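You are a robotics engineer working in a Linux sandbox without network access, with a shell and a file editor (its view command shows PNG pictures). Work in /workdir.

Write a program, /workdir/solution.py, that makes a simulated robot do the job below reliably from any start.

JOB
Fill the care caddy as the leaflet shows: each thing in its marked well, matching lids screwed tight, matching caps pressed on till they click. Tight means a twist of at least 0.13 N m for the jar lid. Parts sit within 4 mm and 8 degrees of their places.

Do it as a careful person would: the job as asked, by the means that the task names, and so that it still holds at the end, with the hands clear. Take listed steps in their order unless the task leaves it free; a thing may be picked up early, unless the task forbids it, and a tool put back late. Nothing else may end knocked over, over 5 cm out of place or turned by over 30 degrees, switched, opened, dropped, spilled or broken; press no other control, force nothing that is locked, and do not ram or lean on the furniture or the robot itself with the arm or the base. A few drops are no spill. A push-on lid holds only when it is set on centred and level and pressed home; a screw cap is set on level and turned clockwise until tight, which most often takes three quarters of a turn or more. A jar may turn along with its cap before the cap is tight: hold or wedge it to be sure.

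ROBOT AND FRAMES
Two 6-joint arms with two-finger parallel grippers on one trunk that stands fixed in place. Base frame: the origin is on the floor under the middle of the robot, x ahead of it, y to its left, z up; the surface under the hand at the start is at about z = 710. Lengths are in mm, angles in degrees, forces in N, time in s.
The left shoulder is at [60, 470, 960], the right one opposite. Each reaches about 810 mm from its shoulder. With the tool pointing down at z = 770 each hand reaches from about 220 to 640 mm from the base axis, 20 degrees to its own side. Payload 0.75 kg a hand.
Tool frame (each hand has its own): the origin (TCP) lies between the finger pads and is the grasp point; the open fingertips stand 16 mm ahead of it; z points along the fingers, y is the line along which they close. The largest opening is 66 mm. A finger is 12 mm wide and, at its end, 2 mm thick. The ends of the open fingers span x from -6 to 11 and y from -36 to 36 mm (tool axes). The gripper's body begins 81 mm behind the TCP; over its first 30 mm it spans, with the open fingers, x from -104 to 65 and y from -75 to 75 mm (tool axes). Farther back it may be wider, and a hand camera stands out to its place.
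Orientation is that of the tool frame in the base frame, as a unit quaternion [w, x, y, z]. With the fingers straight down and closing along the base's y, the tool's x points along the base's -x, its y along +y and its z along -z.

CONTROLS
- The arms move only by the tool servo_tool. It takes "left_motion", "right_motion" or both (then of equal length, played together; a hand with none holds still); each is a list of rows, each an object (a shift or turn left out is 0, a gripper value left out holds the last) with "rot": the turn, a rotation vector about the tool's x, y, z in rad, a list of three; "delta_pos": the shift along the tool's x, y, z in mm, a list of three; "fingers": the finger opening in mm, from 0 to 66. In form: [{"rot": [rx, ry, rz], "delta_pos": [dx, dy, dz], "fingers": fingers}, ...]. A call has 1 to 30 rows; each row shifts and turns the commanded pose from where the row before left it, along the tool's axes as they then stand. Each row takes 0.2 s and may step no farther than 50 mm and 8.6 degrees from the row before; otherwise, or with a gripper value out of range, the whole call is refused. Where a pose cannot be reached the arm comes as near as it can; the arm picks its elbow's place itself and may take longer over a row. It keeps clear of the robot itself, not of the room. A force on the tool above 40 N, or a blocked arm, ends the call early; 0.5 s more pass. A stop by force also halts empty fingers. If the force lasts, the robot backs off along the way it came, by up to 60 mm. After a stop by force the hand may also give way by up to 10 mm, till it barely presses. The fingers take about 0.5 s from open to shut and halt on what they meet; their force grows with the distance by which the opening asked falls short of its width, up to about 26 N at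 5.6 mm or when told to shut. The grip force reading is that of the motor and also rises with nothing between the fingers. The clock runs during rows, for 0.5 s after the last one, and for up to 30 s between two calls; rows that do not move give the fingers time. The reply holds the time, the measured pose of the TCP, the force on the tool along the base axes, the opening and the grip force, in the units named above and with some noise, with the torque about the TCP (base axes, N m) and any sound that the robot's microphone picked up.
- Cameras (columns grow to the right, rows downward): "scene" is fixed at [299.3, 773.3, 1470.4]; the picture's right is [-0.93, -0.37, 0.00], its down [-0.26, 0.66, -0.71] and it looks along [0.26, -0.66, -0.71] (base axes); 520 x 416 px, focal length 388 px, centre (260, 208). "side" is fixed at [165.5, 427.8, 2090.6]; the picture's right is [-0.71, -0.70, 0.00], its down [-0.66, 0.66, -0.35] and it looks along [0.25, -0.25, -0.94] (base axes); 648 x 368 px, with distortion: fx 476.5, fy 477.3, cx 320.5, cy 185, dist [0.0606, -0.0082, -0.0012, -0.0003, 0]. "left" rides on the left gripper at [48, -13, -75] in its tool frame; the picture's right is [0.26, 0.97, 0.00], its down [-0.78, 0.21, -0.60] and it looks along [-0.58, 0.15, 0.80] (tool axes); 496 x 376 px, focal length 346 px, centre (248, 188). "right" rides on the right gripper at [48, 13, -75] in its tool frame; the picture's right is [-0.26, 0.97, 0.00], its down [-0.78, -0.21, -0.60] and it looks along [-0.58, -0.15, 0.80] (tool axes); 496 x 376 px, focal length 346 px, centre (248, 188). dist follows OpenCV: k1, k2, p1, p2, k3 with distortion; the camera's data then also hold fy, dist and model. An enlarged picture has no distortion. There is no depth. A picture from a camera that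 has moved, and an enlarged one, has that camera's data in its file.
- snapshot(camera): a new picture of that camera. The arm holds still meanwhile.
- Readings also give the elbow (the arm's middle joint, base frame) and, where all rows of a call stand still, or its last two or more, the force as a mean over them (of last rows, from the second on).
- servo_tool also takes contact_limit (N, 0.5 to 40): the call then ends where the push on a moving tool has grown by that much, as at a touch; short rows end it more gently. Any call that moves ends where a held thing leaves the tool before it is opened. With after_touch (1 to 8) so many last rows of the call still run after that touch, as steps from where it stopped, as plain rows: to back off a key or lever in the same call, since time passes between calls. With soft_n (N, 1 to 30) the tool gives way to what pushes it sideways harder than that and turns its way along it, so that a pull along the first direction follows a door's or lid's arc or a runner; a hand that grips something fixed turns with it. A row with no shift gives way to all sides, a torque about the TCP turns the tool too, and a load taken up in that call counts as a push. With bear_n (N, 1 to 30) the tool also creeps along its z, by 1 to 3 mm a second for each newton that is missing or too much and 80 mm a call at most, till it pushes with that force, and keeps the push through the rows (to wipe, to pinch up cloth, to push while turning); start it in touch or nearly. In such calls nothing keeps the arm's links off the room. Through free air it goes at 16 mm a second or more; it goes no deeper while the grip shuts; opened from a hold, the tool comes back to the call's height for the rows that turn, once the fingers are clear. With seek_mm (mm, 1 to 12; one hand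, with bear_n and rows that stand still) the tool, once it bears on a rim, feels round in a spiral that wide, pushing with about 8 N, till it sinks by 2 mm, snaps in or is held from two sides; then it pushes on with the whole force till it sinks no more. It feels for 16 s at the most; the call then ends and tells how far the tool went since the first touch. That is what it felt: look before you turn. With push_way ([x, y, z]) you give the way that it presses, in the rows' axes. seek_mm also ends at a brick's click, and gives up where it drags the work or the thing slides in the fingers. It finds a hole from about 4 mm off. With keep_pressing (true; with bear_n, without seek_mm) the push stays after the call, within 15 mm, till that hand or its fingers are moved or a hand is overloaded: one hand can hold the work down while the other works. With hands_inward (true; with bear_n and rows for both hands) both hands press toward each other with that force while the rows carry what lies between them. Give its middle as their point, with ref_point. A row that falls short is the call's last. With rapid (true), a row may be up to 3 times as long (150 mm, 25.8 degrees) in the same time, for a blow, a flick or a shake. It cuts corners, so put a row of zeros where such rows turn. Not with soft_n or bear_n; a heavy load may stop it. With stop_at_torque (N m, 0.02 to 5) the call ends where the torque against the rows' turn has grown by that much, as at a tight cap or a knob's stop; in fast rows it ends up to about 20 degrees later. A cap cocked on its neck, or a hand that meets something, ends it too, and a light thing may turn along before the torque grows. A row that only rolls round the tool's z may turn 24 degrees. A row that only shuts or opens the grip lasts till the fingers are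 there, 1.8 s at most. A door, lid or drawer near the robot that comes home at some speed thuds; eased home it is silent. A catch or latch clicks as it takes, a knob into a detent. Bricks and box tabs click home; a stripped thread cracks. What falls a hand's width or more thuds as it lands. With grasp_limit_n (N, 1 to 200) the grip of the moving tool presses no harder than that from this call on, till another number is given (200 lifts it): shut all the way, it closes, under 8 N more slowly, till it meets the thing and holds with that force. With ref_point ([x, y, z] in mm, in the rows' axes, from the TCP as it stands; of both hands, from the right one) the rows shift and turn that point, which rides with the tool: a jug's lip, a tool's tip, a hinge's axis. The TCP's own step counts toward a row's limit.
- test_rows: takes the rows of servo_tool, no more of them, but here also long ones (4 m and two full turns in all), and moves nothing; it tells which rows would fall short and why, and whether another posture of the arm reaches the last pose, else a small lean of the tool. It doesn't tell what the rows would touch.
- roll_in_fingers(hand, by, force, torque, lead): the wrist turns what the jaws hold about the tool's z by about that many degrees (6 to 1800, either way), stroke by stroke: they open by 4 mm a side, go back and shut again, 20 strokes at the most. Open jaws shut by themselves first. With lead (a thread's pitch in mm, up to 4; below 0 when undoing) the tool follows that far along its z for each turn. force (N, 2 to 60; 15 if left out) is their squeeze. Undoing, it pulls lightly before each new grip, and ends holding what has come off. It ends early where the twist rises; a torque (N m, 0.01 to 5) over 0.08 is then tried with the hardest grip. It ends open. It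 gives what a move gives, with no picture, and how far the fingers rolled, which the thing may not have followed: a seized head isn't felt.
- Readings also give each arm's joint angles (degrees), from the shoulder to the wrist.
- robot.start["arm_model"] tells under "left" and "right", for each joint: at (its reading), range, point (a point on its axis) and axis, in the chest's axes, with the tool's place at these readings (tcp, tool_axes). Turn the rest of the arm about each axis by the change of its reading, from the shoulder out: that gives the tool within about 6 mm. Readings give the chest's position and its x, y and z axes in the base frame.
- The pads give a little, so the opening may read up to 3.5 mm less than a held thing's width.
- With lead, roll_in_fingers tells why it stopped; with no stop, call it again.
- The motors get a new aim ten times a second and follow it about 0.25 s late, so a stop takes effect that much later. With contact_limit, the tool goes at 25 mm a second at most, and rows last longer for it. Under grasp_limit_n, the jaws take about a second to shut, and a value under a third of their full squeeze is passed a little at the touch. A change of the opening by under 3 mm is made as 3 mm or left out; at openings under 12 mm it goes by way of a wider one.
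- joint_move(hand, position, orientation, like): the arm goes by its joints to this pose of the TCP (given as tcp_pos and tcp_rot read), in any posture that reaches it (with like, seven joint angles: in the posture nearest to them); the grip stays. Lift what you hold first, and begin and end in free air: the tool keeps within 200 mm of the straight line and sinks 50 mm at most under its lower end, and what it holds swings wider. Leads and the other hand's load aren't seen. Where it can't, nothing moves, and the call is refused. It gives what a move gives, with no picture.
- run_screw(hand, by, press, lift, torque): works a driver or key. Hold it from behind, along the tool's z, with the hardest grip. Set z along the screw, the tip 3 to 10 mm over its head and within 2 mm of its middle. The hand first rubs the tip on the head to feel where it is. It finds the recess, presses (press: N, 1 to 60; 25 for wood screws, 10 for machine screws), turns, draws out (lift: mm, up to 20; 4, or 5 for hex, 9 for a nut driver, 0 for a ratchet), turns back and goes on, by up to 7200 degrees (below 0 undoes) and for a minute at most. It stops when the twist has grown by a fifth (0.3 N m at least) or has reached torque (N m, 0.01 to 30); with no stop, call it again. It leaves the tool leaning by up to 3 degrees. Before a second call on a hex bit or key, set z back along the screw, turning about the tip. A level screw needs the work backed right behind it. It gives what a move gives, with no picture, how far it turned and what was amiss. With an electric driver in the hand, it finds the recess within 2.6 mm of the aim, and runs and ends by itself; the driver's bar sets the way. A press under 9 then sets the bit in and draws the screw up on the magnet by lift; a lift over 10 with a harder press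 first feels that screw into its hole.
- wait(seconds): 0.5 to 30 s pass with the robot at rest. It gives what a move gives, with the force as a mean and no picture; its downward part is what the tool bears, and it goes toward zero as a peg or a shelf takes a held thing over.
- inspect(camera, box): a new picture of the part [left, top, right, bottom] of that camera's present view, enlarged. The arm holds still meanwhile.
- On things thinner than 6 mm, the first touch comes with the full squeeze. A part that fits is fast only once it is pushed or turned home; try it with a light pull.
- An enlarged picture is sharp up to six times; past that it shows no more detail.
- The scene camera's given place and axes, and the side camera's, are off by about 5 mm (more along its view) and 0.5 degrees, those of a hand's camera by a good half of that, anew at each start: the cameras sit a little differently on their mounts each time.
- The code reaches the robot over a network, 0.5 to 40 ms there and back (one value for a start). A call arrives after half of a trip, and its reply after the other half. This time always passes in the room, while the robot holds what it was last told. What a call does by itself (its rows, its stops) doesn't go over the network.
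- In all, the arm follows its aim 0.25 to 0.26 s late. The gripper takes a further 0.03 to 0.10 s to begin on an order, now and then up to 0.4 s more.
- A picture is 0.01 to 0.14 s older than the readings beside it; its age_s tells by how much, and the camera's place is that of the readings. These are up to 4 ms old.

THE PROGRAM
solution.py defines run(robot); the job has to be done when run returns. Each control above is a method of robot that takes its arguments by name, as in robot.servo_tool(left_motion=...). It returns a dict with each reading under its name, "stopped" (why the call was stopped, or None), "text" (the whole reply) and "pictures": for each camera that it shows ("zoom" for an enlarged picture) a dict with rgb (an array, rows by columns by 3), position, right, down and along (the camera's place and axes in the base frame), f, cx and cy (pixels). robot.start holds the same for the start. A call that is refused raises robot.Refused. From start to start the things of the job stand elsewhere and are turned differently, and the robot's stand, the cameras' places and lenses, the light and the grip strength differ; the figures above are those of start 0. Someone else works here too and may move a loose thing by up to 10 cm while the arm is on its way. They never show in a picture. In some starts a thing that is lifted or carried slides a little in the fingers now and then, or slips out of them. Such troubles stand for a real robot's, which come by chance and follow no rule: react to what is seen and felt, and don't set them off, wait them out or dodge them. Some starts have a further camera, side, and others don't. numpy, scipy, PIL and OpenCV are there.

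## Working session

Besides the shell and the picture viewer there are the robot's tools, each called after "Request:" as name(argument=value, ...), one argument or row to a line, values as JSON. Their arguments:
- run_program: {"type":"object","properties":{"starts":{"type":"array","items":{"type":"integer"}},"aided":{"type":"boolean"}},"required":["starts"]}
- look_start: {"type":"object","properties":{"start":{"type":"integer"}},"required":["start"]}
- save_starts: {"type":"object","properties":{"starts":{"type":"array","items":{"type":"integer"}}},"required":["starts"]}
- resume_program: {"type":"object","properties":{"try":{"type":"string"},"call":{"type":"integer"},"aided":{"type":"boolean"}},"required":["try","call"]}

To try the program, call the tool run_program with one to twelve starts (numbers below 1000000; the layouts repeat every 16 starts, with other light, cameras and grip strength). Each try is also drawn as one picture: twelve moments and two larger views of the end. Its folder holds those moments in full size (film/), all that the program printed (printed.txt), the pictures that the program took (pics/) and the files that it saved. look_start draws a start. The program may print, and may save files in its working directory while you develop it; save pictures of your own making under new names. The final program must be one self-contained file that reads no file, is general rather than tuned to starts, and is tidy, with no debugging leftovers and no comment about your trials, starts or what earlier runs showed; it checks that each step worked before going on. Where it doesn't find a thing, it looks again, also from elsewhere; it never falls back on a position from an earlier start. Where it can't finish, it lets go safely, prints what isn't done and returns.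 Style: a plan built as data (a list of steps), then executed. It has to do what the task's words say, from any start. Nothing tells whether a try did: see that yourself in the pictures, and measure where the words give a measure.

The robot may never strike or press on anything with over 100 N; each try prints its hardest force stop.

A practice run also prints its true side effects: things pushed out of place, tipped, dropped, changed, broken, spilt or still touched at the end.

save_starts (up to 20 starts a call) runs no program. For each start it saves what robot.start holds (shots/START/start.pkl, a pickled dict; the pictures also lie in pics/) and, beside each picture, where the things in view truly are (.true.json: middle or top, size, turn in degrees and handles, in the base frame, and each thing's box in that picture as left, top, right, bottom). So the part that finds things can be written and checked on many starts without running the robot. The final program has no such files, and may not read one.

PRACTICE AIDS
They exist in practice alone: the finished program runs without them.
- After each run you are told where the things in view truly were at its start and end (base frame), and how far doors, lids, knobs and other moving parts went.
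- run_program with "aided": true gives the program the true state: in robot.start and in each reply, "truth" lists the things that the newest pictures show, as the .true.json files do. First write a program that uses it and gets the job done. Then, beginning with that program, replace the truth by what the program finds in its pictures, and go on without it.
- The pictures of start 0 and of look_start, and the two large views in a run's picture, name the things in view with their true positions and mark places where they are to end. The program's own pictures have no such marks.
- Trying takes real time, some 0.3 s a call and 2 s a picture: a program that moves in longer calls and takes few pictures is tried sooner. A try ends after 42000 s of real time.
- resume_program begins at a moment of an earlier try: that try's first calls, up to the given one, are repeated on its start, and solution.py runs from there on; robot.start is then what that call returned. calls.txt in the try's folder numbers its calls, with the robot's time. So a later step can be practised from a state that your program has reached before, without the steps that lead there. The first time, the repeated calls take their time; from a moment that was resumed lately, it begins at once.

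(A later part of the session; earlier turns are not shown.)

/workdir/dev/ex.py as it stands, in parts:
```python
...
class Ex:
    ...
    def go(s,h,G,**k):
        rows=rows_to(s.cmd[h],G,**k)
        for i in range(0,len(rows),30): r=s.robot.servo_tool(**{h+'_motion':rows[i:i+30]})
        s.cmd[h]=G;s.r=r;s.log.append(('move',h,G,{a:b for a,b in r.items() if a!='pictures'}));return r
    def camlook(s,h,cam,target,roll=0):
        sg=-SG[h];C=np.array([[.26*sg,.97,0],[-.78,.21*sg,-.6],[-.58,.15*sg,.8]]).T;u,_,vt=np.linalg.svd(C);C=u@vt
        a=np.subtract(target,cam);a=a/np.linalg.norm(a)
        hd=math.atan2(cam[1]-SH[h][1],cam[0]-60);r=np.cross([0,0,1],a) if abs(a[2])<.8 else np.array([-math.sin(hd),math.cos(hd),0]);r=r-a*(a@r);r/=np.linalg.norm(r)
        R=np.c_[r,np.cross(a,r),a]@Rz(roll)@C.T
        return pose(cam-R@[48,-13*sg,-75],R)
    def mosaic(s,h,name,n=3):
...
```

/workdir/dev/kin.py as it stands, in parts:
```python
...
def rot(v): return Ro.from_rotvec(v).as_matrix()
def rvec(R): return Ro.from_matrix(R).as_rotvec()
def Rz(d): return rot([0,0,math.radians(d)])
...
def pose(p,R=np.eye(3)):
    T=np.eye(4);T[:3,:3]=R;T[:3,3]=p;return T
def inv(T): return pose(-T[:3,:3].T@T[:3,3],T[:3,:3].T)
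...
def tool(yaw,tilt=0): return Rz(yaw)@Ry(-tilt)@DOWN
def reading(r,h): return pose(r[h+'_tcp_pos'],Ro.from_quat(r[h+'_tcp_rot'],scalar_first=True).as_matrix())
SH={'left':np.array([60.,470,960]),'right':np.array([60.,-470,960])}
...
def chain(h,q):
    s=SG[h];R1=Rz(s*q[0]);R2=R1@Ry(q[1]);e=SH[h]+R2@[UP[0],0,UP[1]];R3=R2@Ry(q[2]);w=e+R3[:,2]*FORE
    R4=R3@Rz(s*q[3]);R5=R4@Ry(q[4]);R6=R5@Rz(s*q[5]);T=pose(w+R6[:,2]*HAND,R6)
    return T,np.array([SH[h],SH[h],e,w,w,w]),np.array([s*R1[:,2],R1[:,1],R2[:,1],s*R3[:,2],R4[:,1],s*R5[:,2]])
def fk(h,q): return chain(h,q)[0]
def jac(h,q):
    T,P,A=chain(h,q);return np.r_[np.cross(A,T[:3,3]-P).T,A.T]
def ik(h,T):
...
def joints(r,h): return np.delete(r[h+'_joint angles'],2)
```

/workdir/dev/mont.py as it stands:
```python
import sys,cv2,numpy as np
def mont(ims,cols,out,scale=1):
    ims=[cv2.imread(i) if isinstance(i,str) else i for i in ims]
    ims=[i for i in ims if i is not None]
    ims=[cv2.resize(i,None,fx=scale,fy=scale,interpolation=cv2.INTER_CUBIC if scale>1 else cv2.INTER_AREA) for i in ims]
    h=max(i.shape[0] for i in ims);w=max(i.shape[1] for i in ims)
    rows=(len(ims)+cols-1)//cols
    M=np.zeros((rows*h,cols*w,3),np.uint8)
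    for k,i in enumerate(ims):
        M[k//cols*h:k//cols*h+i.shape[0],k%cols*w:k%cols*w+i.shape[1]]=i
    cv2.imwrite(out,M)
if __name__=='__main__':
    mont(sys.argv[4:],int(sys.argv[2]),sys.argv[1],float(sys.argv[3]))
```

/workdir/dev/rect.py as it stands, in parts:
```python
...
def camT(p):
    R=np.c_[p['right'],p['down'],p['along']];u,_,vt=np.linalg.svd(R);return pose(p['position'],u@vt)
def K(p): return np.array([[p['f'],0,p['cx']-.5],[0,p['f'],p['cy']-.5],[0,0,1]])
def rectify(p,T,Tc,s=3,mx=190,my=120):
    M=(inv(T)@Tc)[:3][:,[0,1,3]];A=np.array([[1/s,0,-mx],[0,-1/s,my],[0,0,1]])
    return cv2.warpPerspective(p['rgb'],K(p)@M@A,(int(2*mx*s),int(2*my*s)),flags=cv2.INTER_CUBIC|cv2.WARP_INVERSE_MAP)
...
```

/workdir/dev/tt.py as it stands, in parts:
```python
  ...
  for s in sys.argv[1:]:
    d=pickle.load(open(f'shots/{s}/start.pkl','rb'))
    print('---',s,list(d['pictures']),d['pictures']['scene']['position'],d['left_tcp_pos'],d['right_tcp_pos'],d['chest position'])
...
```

```bash
cd /workdir; cat > dev/t3.py <<'E'
from kin import *
import pickle
from scipy.optimize import least_squares
D=pickle.load(open('dev/D.pkl','rb'))
def grav(h,q):
    T,P,A=chain(h,q);c=[(P[1]+P[2])/2,(P[2]+P[3])/2,P[3]+T[:3,2]*80];m=[.8,.9,.9];out=[]
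    for j in range(6):
        out.append(sum(mm*np.cross(cc-P[j],[0,0,-9.81e-3])@A[j] for cc,mm,k in zip(c,m,(1,2,5)) if k>=j))
    return np.array(out)
for run in ('005_start0','005_start8'):
  for h in SH:
    S=[d for d in D if d['run']==run and d['h']==h and d['n']>400 and d['med']<.2 and d['q'] is not None]
    for d in S:
        d['Tt']=d['cam']@inv(inv(d['Tr'])@d['camr']);d['g']=grav(h,d['qr']);d['lag']=d['qr']-ik(h,d['G'])
    def res(x,mode):
        out=[]
        for d in S:
            dq=np.zeros(6)
            if mode>0: dq=dq+np.r_[x[6:11],0]
            if mode>1: dq=dq+np.r_[0,x[11:15],0]*d['g']
            if mode>2: dq=dq+x[15:21]*d['lag']
            T=fk(h,d['qr']+dq)@inv(fk(h,d['qr']))@d['Tr']@pose(x[:3],rot(np.radians(x[3:6])))
            out.append(np.r_[d['Tt'][:3,3]-T[:3,3],3*np.degrees(rvec(d['Tt'][:3,:3]@T[:3,:3].T))])
        return np.r_[np.ravel(out),x*.01]
    for mode,n in enumerate((6,11,15,21)):
        s=least_squares(res,np.zeros(n),args=(mode,),loss='soft_l1');r=s.fun[:-n].reshape(-1,6)/[1,1,1,3,3,3]
        print(run,h,len(S),mode,'rms',np.sqrt((r**2).mean(0)),'x',s.x)
E
python3 dev/t3.py
```

```text
005_start0 left 32 0 rms [1.08 0.75 0.71 0.53 0.42 0.14] x [ 1.67 -1.4  -4.95 -0.38 -1.2  -2.96]
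005_start0 left 32 1 rms [0.65 0.79 0.77 0.1  0.13 0.03] x [ 2.48  0.68 -4.22 -0.25 -0.43 -3.27  0.32 -0.56  0.83 -0.1  -1.25]
005_start0 left 32 2 rms [0.61 0.71 0.35 0.09 0.13 0.05] x [ 2.33  0.54 -2.68 -0.21 -0.38 -3.29  0.31 -1.39  0.97 -0.11 -1.16  0.07 -0.02  0.8   0.33]
005_start0 left 32 3 rms [0.58 0.64 0.34 0.1  0.15 0.06] x [ 2.21  0.57 -2.75 -0.22 -0.4  -3.29  0.31 -1.4   1.04 -0.11 -1.13  0.07 -0.04  0.65  0.26  0.02  0.01  0.03 -0.14  0.11 -0.  ]
005_start0 right 24 0 rms [2.39 1.16 1.95 0.63 1.56 0.97] x [-0.05 -4.15  2.56  1.5   2.79 -2.54]
005_start0 right 24 1 rms [0.48 0.76 1.01 0.08 0.09 0.08] x [-2.37 -3.17 -0.42 -0.1   0.3  -0.49  0.8   1.06 -1.31 -3.15  2.06]
005_start0 right 24 2 rms [0.48 0.66 0.74 0.1  0.1  0.07] x [-2.09 -2.97 -1.21 -0.09  0.29 -0.51  0.78  1.75 -1.44 -3.15  2.01 -0.07  0.01 -0.77  0.08]
005_start0 right 24 3 rms [0.45 0.62 0.73 0.1  0.1  0.06] x [-1.9  -2.98 -1.37 -0.11  0.31 -0.51  0.79  1.79 -1.33 -3.11  1.99 -0.07 -0.03 -0.81  0.05  0.1  -0.    0.02  0.15  0.07  0.09]
005_start8 left 32 0 rms [1.59 1.52 1.32 1.89 1.16 1.1 ] x [ 0.64 -3.05  1.55 -2.69 -1.14  8.77]
005_start8 left 32 1 rms [0.61 0.51 0.37 0.07 0.12 0.03] x [ 2.54 -1.02  2.37  0.15 -0.04  5.97  1.72 -0.17  0.16 -4.04 -0.8 ]
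005_start8 left 32 2 rms [0.58 0.51 0.25 0.06 0.12 0.03] x [ 2.52 -1.04  3.4   0.16 -0.01  5.96  1.72 -0.62  0.6  -4.04 -0.72  0.04 -0.12  0.35  0.32]
005_start8 left 32 3 rms [0.54 0.49 0.24 0.06 0.13 0.03] x [ 2.61 -1.04  3.45  0.17  0.01  5.96  1.72 -0.62  0.56 -4.04 -0.71  0.04 -0.11  0.25  0.32  0.12  0.   -0.01  0.04  0.05  0.08]
005_start8 right 35 0 rms [1.23 0.91 0.91 0.76 0.62 0.55] x [ 2.36  1.99  0.92  1.95  0.07 -3.79]
005_start8 right 35 1 rms [0.41 0.47 0.82 0.14 0.11 0.07] x [ 3.86  0.78 -1.63  0.59  0.   -2.15  0.86  0.23  0.11 -1.94 -0.77]
005_start8 right 35 2 rms [0.38 0.5  0.75 0.12 0.12 0.07] x [ 3.78  0.8  -1.06  0.55  0.06 -2.14  0.86 -0.08 -0.39 -1.96 -0.83  0.02  0.16  0.02  0.09]
005_start8 right 35 3 rms [0.36 0.48 0.75 0.12 0.11 0.06] x [ 3.78  0.79 -0.95  0.53  0.07 -2.13  0.87 -0.13 -0.41 -2.   -0.83  0.02  0.17  0.17  0.1  -0.09  0.03  0.01  0.13  0.08 -0.  ]
```

```bash
cd /workdir; cat > dev/t3.py <<'E'
from kin import *
import pickle
from scipy.optimize import least_squares
D=pickle.load(open('dev/D.pkl','rb'))
def grav(h,q):
    T,P,A=chain(h,q);c=[(P[1]+P[2])/2,(P[2]+P[3])/2,P[3]+T[:3,2]*80];m=[.8,.9,.9];out=[]
    for j in range(6):
        out.append(sum(mm*np.cross(cc-P[j],[0,0,-9.81e-3])@A[j] for cc,mm,k in zip(c,m,(1,2,5)) if k>=j))
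    return np.array(out)
prev=None
for d in D:
    qc=ik(d['h'],d['G']);d['dir']=np.sign(qc-prev) if prev is not None else np.zeros(6);prev=qc
G={'base':3,'btilt':2,'grav':4,'dir':6,'scale':6,'link':2,'gsign':3}
for run in ('005_start0','005_start8'):
  for h in SH:
    S=[d for d in D if d['run']==run and d['h']==h and d['n']>400 and d['med']<.2 and d['q'] is not None]
    X=np.array([(inv(d['Tr'])@d['camr'])[:3,3] for d in S]);Xm=inv(S[0]['Tr'])@S[0]['camr'];print(run,h,X.mean(0),X.std(0))
    Xm=pose(X.mean(0),Ro.from_matrix([(inv(d['Tr'])@d['camr'])[:3,:3] for d in S]).mean().as_matrix())
    for d in S:
        d['Tt']=d['cam']@inv(Xm);d['g']=grav(h,d['qr']);d['E']=inv(fk(h,d['qr']))@d['Tr'];d['qq']=d['qr']+np.degrees(np.linalg.lstsq(np.r_[jac(h,d['qr'])*np.array([1,1,1,60,60,60])[:,None],np.eye(6)*100],np.r_[d['Tr'][:3,3]-fk(h,d['qr'])[:3,3],60*rvec(d['Tr'][:3,:3]@fk(h,d['qr'])[:3,:3].T),np.zeros(6)],rcond=None)[0])
    print(' fk vs reading',np.std([d['E'][:3,3] for d in S],0),np.mean([d['E'][:3,3] for d in S],0))
    def res(x,mode):
        out=[];P={};k=11
        for g,n in G.items():
            P[g]=x[k:k+n] if g in mode else np.zeros(n);k+=n*(g in mode)
        for d in S:
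            dq=np.r_[x[6:11],0]+np.r_[0,P['grav'],0]*d['g']+P['dir']*d['dir']+P['scale']*(d['qr']-S[0]['qr'])/100+np.r_[0,0,0,P['gsign']]*np.tanh(d['g']*20)
            T,Pj,_=chain(h,d['qq']+dq);T[:3,3]+=(Pj[2]-Pj[1])/300*P['link'][0]+(Pj[3]-Pj[2])/300*P['link'][1]
            T=pose(P['base'],rot(np.radians(np.r_[P['btilt'],0])))@T@pose(x[:3],rot(np.radians(x[3:6])))
            out.append(np.r_[d['Tt'][:3,3]-T[:3,3],3*np.degrees(rvec(d['Tt'][:3,:3]@T[:3,:3].T))])
        return np.r_[np.ravel(out),x*.01]
    for mode in [[],['base'],['dir'],['scale'],['link'],['grav'],['dir','grav'],['dir','grav','base']]:
        n=11+sum(G[g] for g in mode)
        s=least_squares(res,np.zeros(n),args=(mode,),loss='soft_l1',max_nfev=12);r=s.fun[:-n].reshape(-1,6)/[1,1,1,3,3,3]
        print(' ',mode,'rms',np.sqrt((r**2).mean(0)),s.x[11:])
E
python3 dev/t3.py
```

```text
005_start0 left [ 47.4  -13.03 -74.64] [0.21 0.45 0.21]
 fk vs reading [0.21 0.27 0.25] [-0.1  -0.04  0.01]
  [] rms [0.57 0.65 0.63 0.08 0.13 0.05] []
  ['base'] rms [0.33 0.16 0.16 0.03 0.11 0.05] [-4.36  0.61  0.24]
  ['dir'] rms [0.54 0.63 0.57 0.09 0.13 0.05] [-0.02  0.02 -0.03 -0.03  0.01 -0.01]
  ['scale'] rms [0.48 0.49 0.32 0.08 0.14 0.06] [ 0.19 -0.02 -0.54 -0.52 -0.35 -0.04]
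  ['link'] rms [0.34 0.45 0.29 0.04 0.1  0.05] [-0.81 -1.98]
  ['grav'] rms [1.12 0.82 0.43 0.14 0.15 0.07] [0.05 0.2  0.32 0.09]
  ['dir', 'grav'] rms [0.96 0.84 0.45 0.16 0.16 0.1 ] [ 0.04  0.19  0.23  0.    0.01  0.02 -0.   -0.12 -0.03 -0.03]
  ['dir', 'grav', 'base'] rms [0.88 0.78 0.37 0.13 0.15 0.1 ] [-0.82  0.4   0.16  0.04  0.14  0.22  0.02  0.    0.02  0.   -0.11 -0.04 -0.03]
005_start0 right [ 48.16  12.47 -74.44] [0.19 0.16 0.15]
 fk vs reading [0.19 0.28 0.2 ] [-0.06  0.    0.06]
  [] rms [0.49 0.8  1.05 0.08 0.1  0.09] []
  ['base'] rms [0.44 0.25 0.53 0.06 0.11 0.09] [5.96 1.76 0.01]
  ['dir'] rms [0.45 0.75 1.04 0.08 0.1  0.08] [-0.02 -0.    0.02  0.01 -0.03 -0.04]
  ['scale'] rms [0.4  0.51 0.71 0.1  0.1  0.09] [-0.83 -0.36  0.42  0.43  0.32 -0.25]
  ['link'] rms [0.47 0.61 0.72 0.05 0.1  0.1 ] [0.09 2.53]
  ['grav'] rms [0.49 0.71 0.74 0.1  0.1  0.08] [-0.08  0.07 -0.79  0.03]
  ['dir', 'grav'] rms [0.45 0.66 0.72 0.1  0.1  0.07] [-0.08  0.08 -1.06 -0.04 -0.03  0.02  0.02 -0.02 -0.03 -0.02]
  ['dir', 'grav', 'base'] rms [0.42 0.25 0.5  0.06 0.11 0.08] [ 5.74  1.51  1.13 -0.03  0.13  0.06 -0.12 -0.01  0.   -0.   -0.01 -0.03 -0.02]
005_start8 left [ 47.48 -12.65 -74.67] [0.21 0.41 0.2 ]
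 fk vs reading [0.24 0.22 0.26] [-0.13  0.04 -0.04]
  [] rms [0.66 0.43 0.31 0.07 0.12 0.04] []
  ['base'] rms [0.3  0.15 0.25 0.04 0.12 0.04] [-3.59 -3.38 -0.42]
  ['dir'] rms [0.6  0.45 0.31 0.06 0.12 0.03] [-0.02  0.01  0.01  0.   -0.02 -0.01]
  ['scale'] rms [0.55 0.51 0.26 0.06 0.12 0.04] [-0.28  0.24  0.11 -0.16 -0.08 -0.05]
  ['link'] rms [0.64 0.44 0.27 0.06 0.12 0.04] [ 0.37 -0.44]
  ['grav'] rms [0.63 0.43 0.27 0.06 0.12 0.04] [ 0.03 -0.13  0.1   0.26]
  ['dir', 'grav'] rms [0.58 0.45 0.27 0.06 0.13 0.03] [ 0.03 -0.11  0.13  0.08 -0.02  0.    0.    0.   -0.02 -0.01]
  ['dir', 'grav', 'base'] rms [0.3  0.15 0.25 0.04 0.12 0.03] [-3.64 -3.25  0.18 -0.   -0.04  0.12  0.21 -0.01 -0.   -0.   -0.01  0.   -0.01]
005_start8 right [ 48.04  12.57 -74.42] [0.2  0.15 0.16]
 fk vs reading [0.29 0.27 0.3 ] [-0.01  0.04  0.04]
  [] rms [0.39 0.43 0.76 0.13 0.1  0.07] []
  ['base'] rms [0.37 0.27 0.75 0.1  0.09 0.07] [-2.61  0.69  1.01]
  ['dir'] rms [0.38 0.42 0.76 0.12 0.1  0.07] [ 0.    0.   -0.02 -0.   -0.02 -0.02]
  ['scale'] rms [0.41 0.37 0.7  0.09 0.1  0.07] [ 0.13 -0.33 -0.64  0.05 -0.69 -0.01]
  ['link'] rms [0.37 0.39 0.72 0.12 0.1  0.07] [-0.19 -1.03]
  ['grav'] rms [0.37 0.46 0.7  0.11 0.1  0.07] [0.02 0.14 0.08 0.19]
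  ['dir', 'grav'] rms [0.37 0.45 0.7  0.1  0.1  0.07] [ 0.02  0.14  0.17  0.21  0.01 -0.01 -0.01 -0.   -0.01 -0.03]
  ['dir', 'grav', 'base'] rms [0.36 0.3  0.69 0.09 0.09 0.07] [-2.67  0.75  3.   -0.01  0.25  0.2   0.4   0.   -0.01  0.01 -0.   -0.01 -0.01]
```

```bash
cd /workdir
cat > dev/t4.py <<'E'
from rect import *
ims=[]
for s in (0,8,11,14):
  d=pickle.load(open(f'shots/{s}/start.pkl','rb'));p=d['pictures']['side']
  p=dict(p,rgb=cv2.undistort(p['rgb'],K(p),p['dist']));T=camT(p)
  for z in (712,):
    im=rectify(p,T,pose([600,50,z],Rz(-90)),.5,800,500)[:,:,::-1].copy();im=(255*(im/255)**.6).astype(np.uint8)
    for y in range(-700,850,100): cv2.putText(im,str(y),(int((850-y)*.5)-10,10),0,.35,(0,255,255));cv2.line(im,(int((850-y)*.5),12),(int((850-y)*.5),500),(0,90,90))
    for x in range(200,1100,100): cv2.putText(im,str(x),(0,int((1100-x)*.5)),0,.35,(0,255,255));cv2.line(im,(22,int((1100-x)*.5)),(800,int((1100-x)*.5)),(0,90,90))
    ims.append(im)
from mont import mont;mont(ims,2,'v/a.png')
E
python3 dev/t4.py; python3 dev/mont.py v/b.png 2 1.5 shots/{0,14}/pics/000_scene.png
```

```text
(no output)
```

View /workdir/v/a.png

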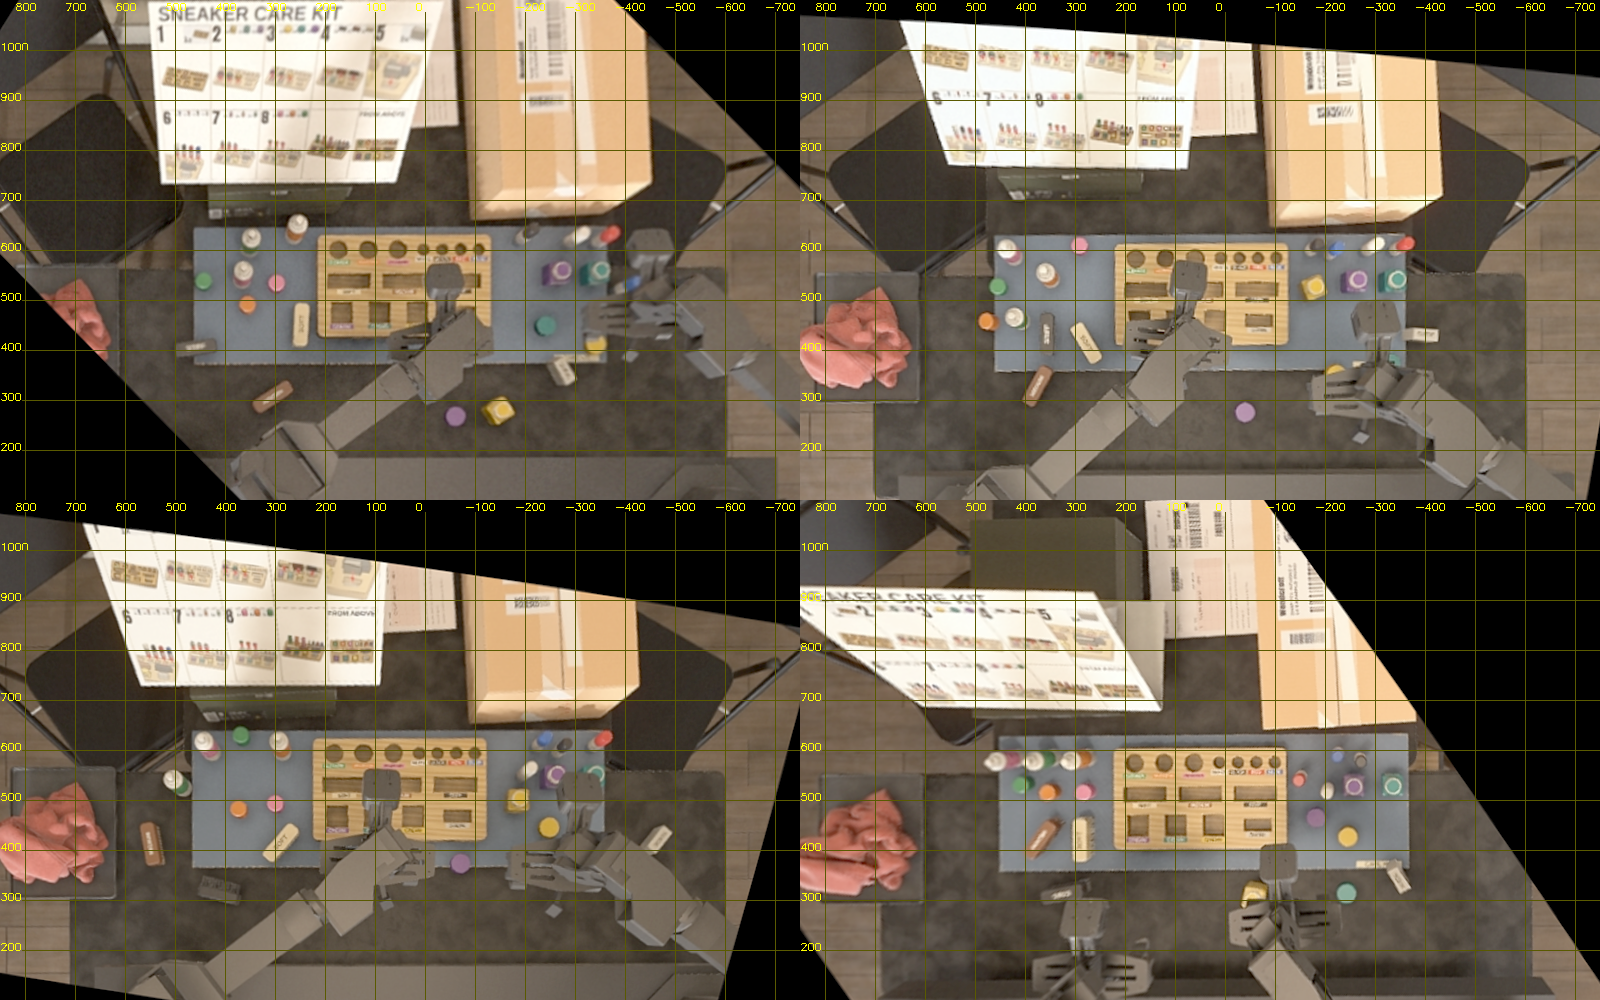

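```bash
cd /workdir; cat > dev/t4.py <<'E'
from rect import *
d=pickle.load(open(f'shots/0/start.pkl','rb'))
def ray(p,u):
    T=camT(p);x=cv2.undistortPoints(np.array([[u]],float),K(p),p.get('dist',np.zeros(5)))[0,0];r=T[:3,:3]@[*x,1];return T[:3,3],r/np.linalg.norm(r)
def tri(*rs):
    A=sum(np.eye(3)-np.outer(r,r) for o,r in rs);b=sum((np.eye(3)-np.outer(r,r))@o for o,r in rs);return np.linalg.solve(A,b)
sc,si=d['pictures']['scene'],d['pictures']['side']
for n,a,b in (('leaf bl',(115,305),(163,245)),('leaf br',(215,165.7),(279,158)),('leaf tr',(141.7,55.7),(222,48))):print(n,tri(ray(sc,a),ray(si,b)))
o,r=ray(sc,(250.7,164.3));P=o+r*(712-o[2])/r[2];print(P,tri(ray(sc,(250.7,123.7)),(P,np.array([0,0,1.]))))
E
python3 dev/t4.py
cat > solution.py <<'E'
import sys;sys.path.insert(0,'/workdir/dev')
from ex import *
def run(robot):
    e=Ex(robot)
    def look(h,cam,tg):
        G=e.camlook(h,np.array(cam,float),tg);print(ik(h,G));e.go(h,G)
    e.go('left',pose([300,350,1000],tool(-30)))
    e.go('right',pose([300,-60,900],tool(0)))
    e.go('left',pose([300,150,930],tool(-90,50)));e.mosaic('left','g0',2);pickle.dump(e.r,open('r0.pkl','wb'))
    e.go('right',pose([300,-60,900],tool(90)));e.mosaic('left','g1',2);pickle.dump(e.r,open('r1.pkl','wb'))
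    e.go('right',pose([300,-60,900],tool(90)),fingers=30);e.mosaic('left','g2',2);pickle.dump(e.r,open('r2.pkl','wb'))
    e.go('right',pose([300,-350,1000],tool(0)))
    G=pose([400,230,950],tool(-20,60));e.go('left',G)
    for w in (66,55,45,35,25):
        r=e.go('left',G,fingers=w);r=robot.wait(seconds=1);print(r['left_width']);e.mosaic('left',f'f{w}',2)
E
```

```text
leaf bl [687.98 512.1  821.87]
leaf br [646.32 130.62 877.84]
leaf tr [ 858.62   75.04 1095.54]
[672.32 -97.19 712.  ] [671.24 -97.65 858.89]
```

Request:
run_program(
  starts=[0],
)

```text
start 0: the program ran to its end; ended at 51 s after 65 calls; force stops 0; side effects: none; picture: runs/007_start0/film.png
truly, at the start (base frame, mm): care caddy middle [514.0, 50.0, 730.0], turned -90.0 degrees; cleaner bottle middle [594.0, 350.0, 763.0], turned -90.0 degrees; protector bottle middle [620.0, 262.0, 763.0], turned -124.0 degrees; freshener bottle middle [532.0, 365.0, 763.0], turned -152.0 degrees; paint dauber middle [600.0, -275.0, 755.0], turned -90.0 degrees; paint dauber middle [607.0, -181.0, 755.0], turned -156.0 degrees; paint dauber middle [600.0, -330.0, 755.0], turned -90.0 degrees; paint dauber middle [509.0, -378.0, 749.0], turned -8.0 degrees; soft sneaker brush middle [437.0, 252.0, 736.0], turned -3.0 degrees; medium sneaker brush middle [298.0, 307.0, 730.0], turned 123.0 degrees; stiff sneaker brush middle [393.0, 456.0, 736.0], turned -81.0 degrees; cream jar middle [538.0, -250.0, 738.0], turned -90.0 degrees; cream jar middle [538.0, -325.0, 738.0], turned -90.0 degrees; cream jar middle [270.0, -138.0, 732.0], turned -57.0 degrees; suede eraser middle [349.0, -260.0, 733.0], turned -147.0 degrees; spray cap middle [526.0, 441.0, 729.0], turned -143.0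 degrees
truly, at the end (base frame, mm): care caddy middle [514.0, 50.0, 730.0], turned -90.0 degrees; cleaner bottle middle [594.0, 350.0, 763.0], turned -90.0 degrees; protector bottle middle [620.0, 262.0, 763.0], turned -124.0 degrees; freshener bottle middle [532.0, 365.0, 763.0], turned -152.0 degrees; paint dauber middle [600.0, -275.0, 755.0], turned -90.0 degrees; paint dauber middle [607.0, -181.0, 755.0], turned -156.0 degrees; paint dauber middle [600.0, -330.0, 755.0], turned -90.0 degrees; paint dauber middle [509.0, -378.0, 749.0], turned -8.0 degrees; soft sneaker brush middle [437.0, 252.0, 736.0], turned -3.0 degrees; medium sneaker brush middle [298.0, 307.0, 730.0], turned 123.0 degrees; stiff sneaker brush middle [393.0, 456.0, 736.0], turned -81.0 degrees; cream jar middle [538.0, -250.0, 738.0], turned -90.0 degrees; cream jar middle [538.0, -325.0, 738.0], turned -90.0 degrees; cream jar middle [270.0, -138.0, 732.0], turned -57.0 degrees; suede eraser middle [349.0, -260.0, 733.0], turned -147.0 degrees; spray cap middle [526.0, 441.0, 729.0], turned -143.0 degrees
66.1
55.1
44.9
35.1
24.9
```

```bash
cd /workdir; python3 - <<'E'
import sys;sys.path.insert(0,'dev')
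import cv2,numpy as np
from mont import mont
g=lambda f:(255*(cv2.imread('runs/007_start0/'+f+'.png')/255)**.6).astype(np.uint8)
mont([g(f) for f in ('g0','g1','f66','f35')],2,'v/a.png',.8)
E
```

```text
(no output)
```

View /workdir/v/a.png

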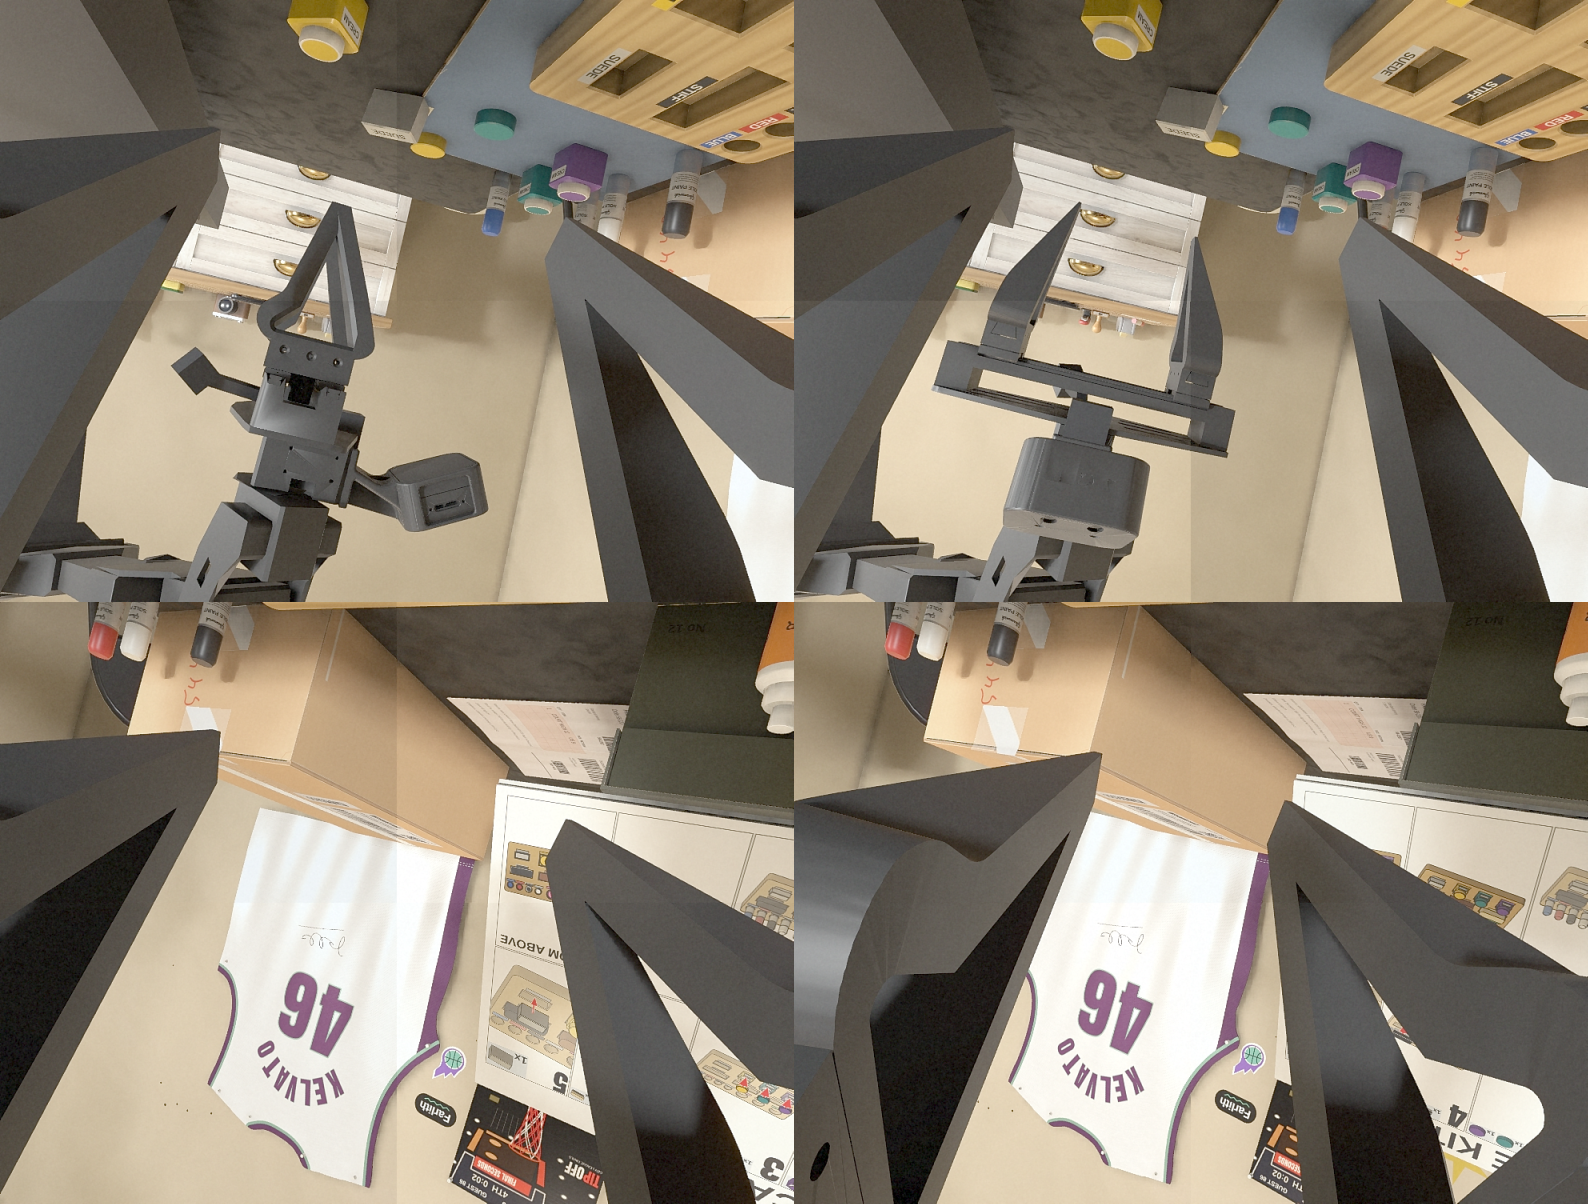

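```bash
cd /workdir; cat > dev/cal0.py <<'E'
from rect import *
from scipy.optimize import least_squares
D=pickle.load(open('dev/D.pkl','rb'))
def model(h,x,Tr,q): return pose(x[11:14])@fk(h,q+np.r_[x[6:11],0])@inv(fk(h,q))@Tr
CAL={}
for run in ('005_start0','005_start8'):
  for h in SH:
    S=[d for d in D if d['run']==run and d['h']==h and d['n']>400 and d['med']<.2 and d['q'] is not None]
    Xm=pose(np.mean([(inv(d['Tr'])@d['camr'])[:3,3] for d in S],0),Ro.from_matrix([(inv(d['Tr'])@d['camr'])[:3,:3] for d in S]).mean().as_matrix())
    def res(x):
        out=[]
        for d in S:
            T=model(h,x,d['Tr'],d['qr'])@pose(x[:3],rot(np.radians(x[3:6])))@Xm;out.append(np.r_[d['cam'][:3,3]-T[:3,3],3*np.degrees(rvec(d['cam'][:3,:3]@T[:3,:3].T))])
        return np.r_[np.ravel(out),x*.05]
    x=least_squares(res,np.zeros(14),loss='soft_l1').x;CAL[run,h]=(x,Xm);print(run,h,x);print(Xm[:3].ravel().round(4).tolist())
pickle.dump(CAL,open('dev/CAL.pkl','wb'))
ims=[]
for k,(A,off) in enumerate(((np.array([[1,0,0],[0,0,-1],[0,1,0.]]),0),(np.array([[0,0,1],[1,0,0],[0,1,0.]]),0))):
    r=pickle.load(open(f'runs/007_start0/r{k}.pkl','rb'));p=pickle.load(open(f'runs/007_start0/g{k}.pkl','rb'))
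    x,Xm=CAL['005_start0','left'];C=model('left',x,reading(r,'left'),joints(r,'left'))@pose(x[:3],rot(np.radians(x[3:6])))@Xm
    x,Xm=CAL['005_start0','right'];T=model('right',x,reading(r,'right'),joints(r,'right'))@pose([0,0,0],Rz(x[5]));print((inv(T)@C)[:3,3])
    im=rectify(p,C,T@pose([0,0,-90],A),3,130,130)[:,:,::-1];im=(255*(im/255)**.6).astype(np.uint8)
    for a in range(-120,121,20): cv2.line(im,((a+130)*3,12),((a+130)*3,780),(0,160,160));cv2.putText(im,str(a),((a+130)*3-10,10),0,.4,(0,0,255))
    for z in range(-200,41,20): cv2.line(im,(0,(40-z)*3),(780,(40-z)*3),(0,160,160));cv2.putText(im,str(z),(0,(40-z)*3),0,.4,(0,0,255))
    ims.append(im)
cv2.imwrite('v/a.png',np.hstack(ims))
E
python3 dev/cal0.py
```

```text
005_start0 left [ 1.91  0.89 -4.85 -0.21 -0.3  -3.05  0.08  0.04  0.02 -0.12 -1.2  -4.3   0.68  0.39]
[0.2578, -0.7757, -0.576, 47.4009, 0.9662, 0.2067, 0.1541, -13.0326, -0.0005, -0.5962, 0.8028, -74.6396]
005_start0 right [-1.06 -1.47 -0.06  0.04  0.15 -0.25  1.06  0.53 -0.5  -3.09  1.99  6.02  1.44  0.28]
[-0.2547, -0.776, -0.577, 48.1615, 0.967, -0.2051, -0.151, 12.4692, -0.0012, -0.5964, 0.8027, -74.4393]
005_start8 left [ 3.19 -0.12  1.17  0.23 -0.06  6.36  1.3   0.12 -0.13 -4.1  -0.82 -3.4  -3.15 -0.1 ]
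[0.2574, -0.7757, -0.5762, 47.4802, 0.9663, 0.2062, 0.154, -12.6515, -0.0007, -0.5965, 0.8026, -74.673]
005_start8 right [ 3.66 -0.08 -1.63  0.45 -0.   -2.27  0.67  0.49 -0.05 -2.08 -0.93 -3.03  0.81  1.35]
[-0.255, -0.7756, -0.5775, 48.0383, 0.9669, -0.2051, -0.1515, 12.574, -0.0009, -0.597, 0.8022, -74.417]
[  9.95 310.02 -65.15]
[-306.45   14.95  -62.7 ]
```

View /workdir/v/a.png

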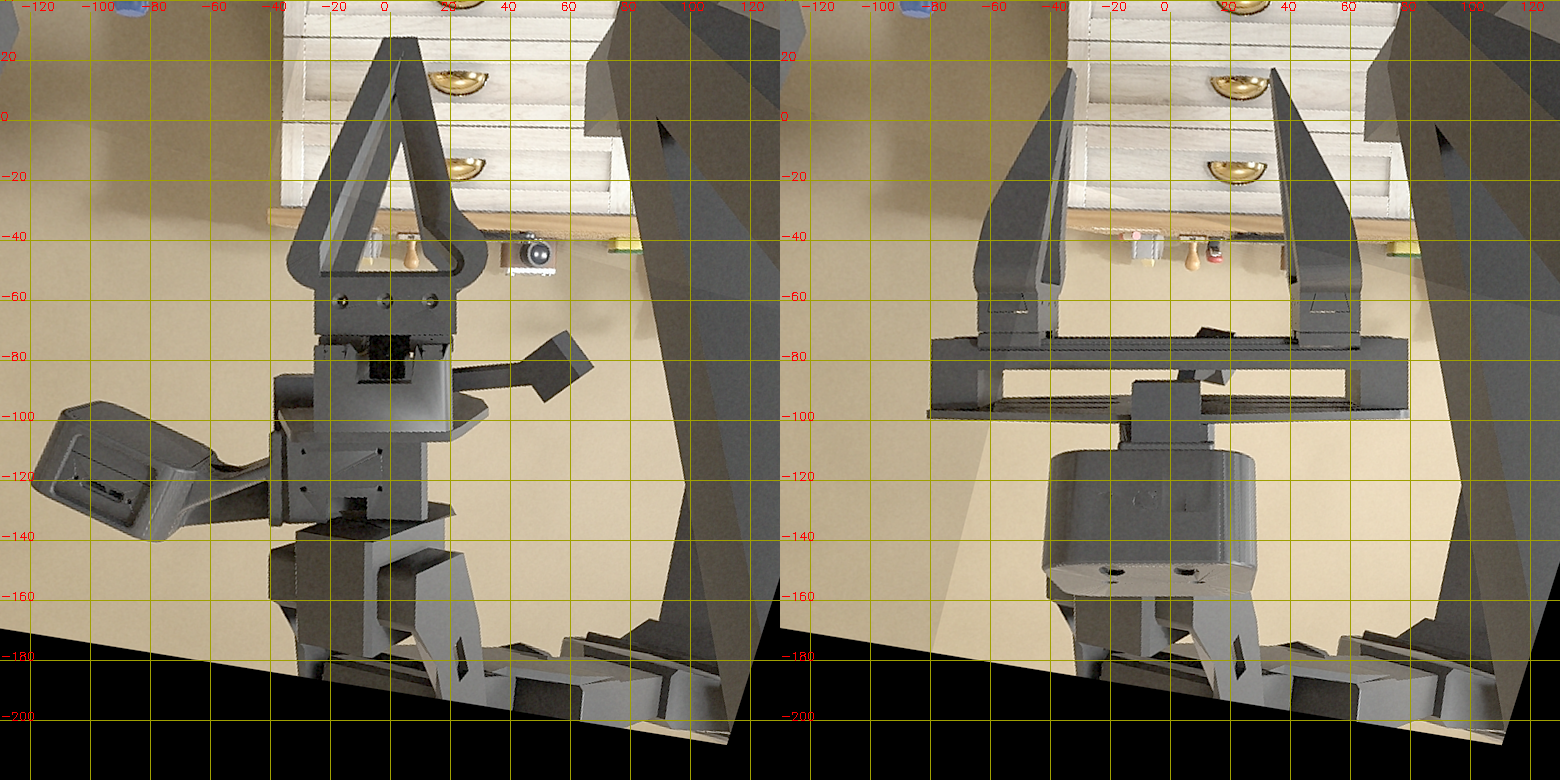

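```bash
cd /workdir
cat > dev/t5.py <<'E'
from kin import *
import pickle
import cv2
for run in ('005_start0','005_start8'):
  log=pickle.load(open(f'runs/{run}/log.pkl','rb'))
  for h in SH:
    L=[l for l in log if l[0]=='wait' and l[1]==h];Q=np.array([ik(h,l[2]) for l in L]);q=np.array([joints(l[3],h) for l in L]);lag=Q-q
    dirs=np.array([np.sign(Q[i]-ik(h,pose(L[i][2][:3,3]*.97+.03*L[i-1][2][:3,3],L[i][2][:3,:3]@rot(.03*rvec(L[i][2][:3,:3].T@L[i-1][2][:3,:3]))))) for i in range(len(L))])
    tau=np.array([jac(h,q[i]).T@np.r_[np.array(l[3][h+'_mean force'] if h+'_mean force' in l[3] else l[3][h+'_ft_force'])/1000,l[3][h+'_moment']] for i,l in enumerate(L)])
    print(run,h)
    for j in range(6):
        a=np.polyfit(lag[1:,j],tau[1:,j],1);b=np.polyfit(dirs[1:,j],lag[1:,j],1)
        print('  ',j,'tau/deg,off',a,'res deg',round(np.std(tau[1:,j]-np.polyval(a,lag[1:,j]))/abs(a[0]),2),' band,off',b,'res',round(np.std(lag[1:,j]-np.polyval(b,dirs[1:,j])),2))
E
python3 dev/t5.py
```

```text
005_start0 left
   0 tau/deg,off [-0.68 -0.  ] res deg 0.29  band,off [ 0.17 -0.02] res 0.16
   1 tau/deg,off [0.37 0.76] res deg 2.59  band,off [ 0.52 -0.04] res 0.56
   2 tau/deg,off [-1.09  0.06] res deg 2.79  band,off [ 0.29 -0.36] res 0.9
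   3 tau/deg,off [-0.04  0.02] res deg 3.35  band,off [-0.04 -0.03] res 0.34
   4 tau/deg,off [-0.54  0.56] res deg 4.58  band,off [-0.02  0.26] res 0.54
   5 tau/deg,off [-0.2  -0.01] res deg 0.36  band,off [ 0.35 -0.03] res 0.27
005_start0 right
   0 tau/deg,off [-0.65 -0.03] res deg 0.48  band,off [ 0.16 -0.05] res 0.16
   1 tau/deg,off [0.53 0.99] res deg 1.84  band,off [ 0.42 -0.31] res 0.36
   2 tau/deg,off [-4.13 -0.47] res deg 0.63  band,off [ 0.31 -0.23] res 0.38
   3 tau/deg,off [-0.25  0.07] res deg 0.57  band,off [0.01 0.2 ] res 0.28
   4 tau/deg,off [-0.43  0.6 ] res deg 5.41  band,off [0.08 0.11] res 0.3
   5 tau/deg,off [-0.16 -0.01] res deg 0.44  band,off [ 0.16 -0.1 ] res 0.25
005_start8 left
   0 tau/deg,off [-0.53  0.01] res deg 0.45  band,off [ 0.14 -0.03] res 0.16
   1 tau/deg,off [0.57 0.74] res deg 2.05  band,off [0.51 0.15] res 0.48
   2 tau/deg,off [-2.55 -1.2 ] res deg 1.11  band,off [ 0.36 -0.69] res 0.69
   3 tau/deg,off [-0.02  0.02] res deg 7.11  band,off [-0.07  0.08] res 0.33
   4 tau/deg,off [0.55 0.28] res deg 4.65  band,off [0.04 0.44] res 0.4
   5 tau/deg,off [-0.16 -0.01] res deg 0.38  band,off [ 0.2  -0.02] res 0.27
005_start8 right
   0 tau/deg,off [-0.37 -0.03] res deg 0.93  band,off [ 0.15 -0.02] res 0.17
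   1 tau/deg,off [0.31 1.01] res deg 3.49  band,off [ 0.44 -0.28] res 0.37
   2 tau/deg,off [-3.25 -0.02] res deg 0.88  band,off [ 0.35 -0.18] res 0.41
   3 tau/deg,off [-0.23  0.01] res deg 0.59  band,off [ 0.01 -0.17] res 0.31
   4 tau/deg,off [-0.85  0.63] res deg 2.78  band,off [0.11 0.07] res 0.28
   5 tau/deg,off [-0.19  0.03] res deg 0.35  band,off [0.3  0.11] res 0.24
```

```bash
cd /workdir; cat > solution.py <<'E'
import sys;sys.path.insert(0,'/workdir/dev')
from ex import *
def run(robot):
    h='left';rng=np.random.default_rng(1);log=[]
    T=reading(robot.start,h);q=ik(h,T);log.append((q.copy(),robot.start))
    def go(q1,n):
        nonlocal q
        rows=[];P=fk(h,q)
        for i in range(1,n+1):
            Q=fk(h,q+(q1-q)*i/n);D=inv(P)@Q;P=Q;rows.append({'rot':rvec(D[:3,:3]).tolist(),'delta_pos':D[:3,3].tolist()})
        r=robot.servo_tool(left_motion=rows);q=q1.copy();log.append((q.copy(),r))
    go(q,1)
    for base in (np.array([45,25,75,0,80,20.]),np.array([40,55,40,10,60,-20.])):
        go(base,20)
        for k in range(60):
            go(base+rng.uniform(-3,3,6)*[1,.7,.7,1,1,1],int(rng.choice([2,4,8])))
    pickle.dump([(a,{k:v for k,v in b.items() if k!='pictures'}) for a,b in log],open('log.pkl','wb'))
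E
cat > dev/t5.py <<'E'
from kin import *
import pickle,sys
for run in sys.argv[1:]:
  L=pickle.load(open(f'runs/{run}/log.pkl','rb'));h='left'
  Q=np.array([l[0] for l in L]);q=np.array([joints(l[1],h) for l in L]);lag=Q-q;dq=np.diff(q,axis=0,prepend=q[:1])
  tau=np.array([jac(h,q[i]).T@np.r_[np.array(l[1][h+'_ft_force'])/1000,l[1][h+'_moment']] for i,l in enumerate(L)])
  for i in range(10): print(dq[i],lag[i],tau[i])
  for s in (slice(3,63),slice(64,124)):
    for j in range(6):
        m=abs(dq[s,j])>.5;a=np.polyfit(lag[s,j],tau[s,j],1);b=np.polyfit(np.sign(dq[s,j][m]),lag[s,j][m],1)
        print('  ',j,'tau/deg,off',a,'res deg',round(np.std(tau[s,j]-np.polyval(a,lag[s,j]))/abs(a[0]),2),' band,off',b,'res',round(np.std(lag[s,j][m]-np.polyval(b,np.sign(dq[s,j][m]))),2))
E
```

```text
(no output)
```

Request:
run_program(
  starts=[0],
)

```text
start 0: the program ran to its end; ended at 176 s after 123 calls; force stops 0; side effects: none; picture: runs/008_start0/film.png
truly, at the start (base frame, mm): care caddy middle [514.0, 50.0, 730.0], turned -90.0 degrees; cleaner bottle middle [594.0, 350.0, 763.0], turned -90.0 degrees; protector bottle middle [620.0, 262.0, 763.0], turned -124.0 degrees; freshener bottle middle [532.0, 365.0, 763.0], turned -152.0 degrees; paint dauber middle [600.0, -275.0, 755.0], turned -90.0 degrees; paint dauber middle [607.0, -181.0, 755.0], turned -156.0 degrees; paint dauber middle [600.0, -330.0, 755.0], turned -90.0 degrees; paint dauber middle [509.0, -378.0, 749.0], turned -8.0 degrees; soft sneaker brush middle [437.0, 252.0, 736.0], turned -3.0 degrees; medium sneaker brush middle [298.0, 307.0, 730.0], turned 123.0 degrees; stiff sneaker brush middle [393.0, 456.0, 736.0], turned -81.0 degrees; cream jar middle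 [538.0, -250.0, 738.0], turned -90.0 degrees; cream jar middle [538.0, -325.0, 738.0], turned -90.0 degrees; cream jar middle [270.0, -138.0, 732.0], turned -57.0 degrees; suede eraser middle [349.0, -260.0, 733.0], turned -147.0 degrees; spray cap middle [526.0, 441.0, 729.0], turned -143.0 degrees
truly, at the end (base frame, mm): care caddy middle [514.0, 50.0, 730.0], turned -90.0 degrees; cleaner bottle middle [594.0, 350.0, 763.0], turned -90.0 degrees; protector bottle middle [620.0, 262.0, 763.0], turned -124.0 degrees; freshener bottle middle [532.0, 365.0, 763.0], turned -152.0 degrees; paint dauber middle [600.0, -275.0, 755.0], turned -90.0 degrees; paint dauber middle [607.0, -181.0, 755.0], turned -156.0 degrees; paint dauber middle [600.0, -330.0, 755.0], turned -90.0 degrees; paint dauber middle [509.0, -378.0, 749.0], turned -8.0 degrees; soft sneaker brush middle [437.0, 252.0, 736.0], turned -3.0 degrees; medium sneaker brush middle [298.0, 307.0, 730.0], turned 123.0 degrees; stiff sneaker brush middle [393.0, 456.0, 736.0], turned -81.0 degrees; cream jar middle [538.0, -250.0, 738.0], turned -90.0 degrees; cream jar middle [538.0, -325.0, 738.0], turned -90.0 degrees; cream jar middle [270.0, -138.0, 732.0], turned -57.0 degrees; suede eraser middle [349.0, -260.0, 733.0], turned -147.0 degrees; spray cap middle [526.0, 441.0, 729.0], turned -143.0 degrees
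```

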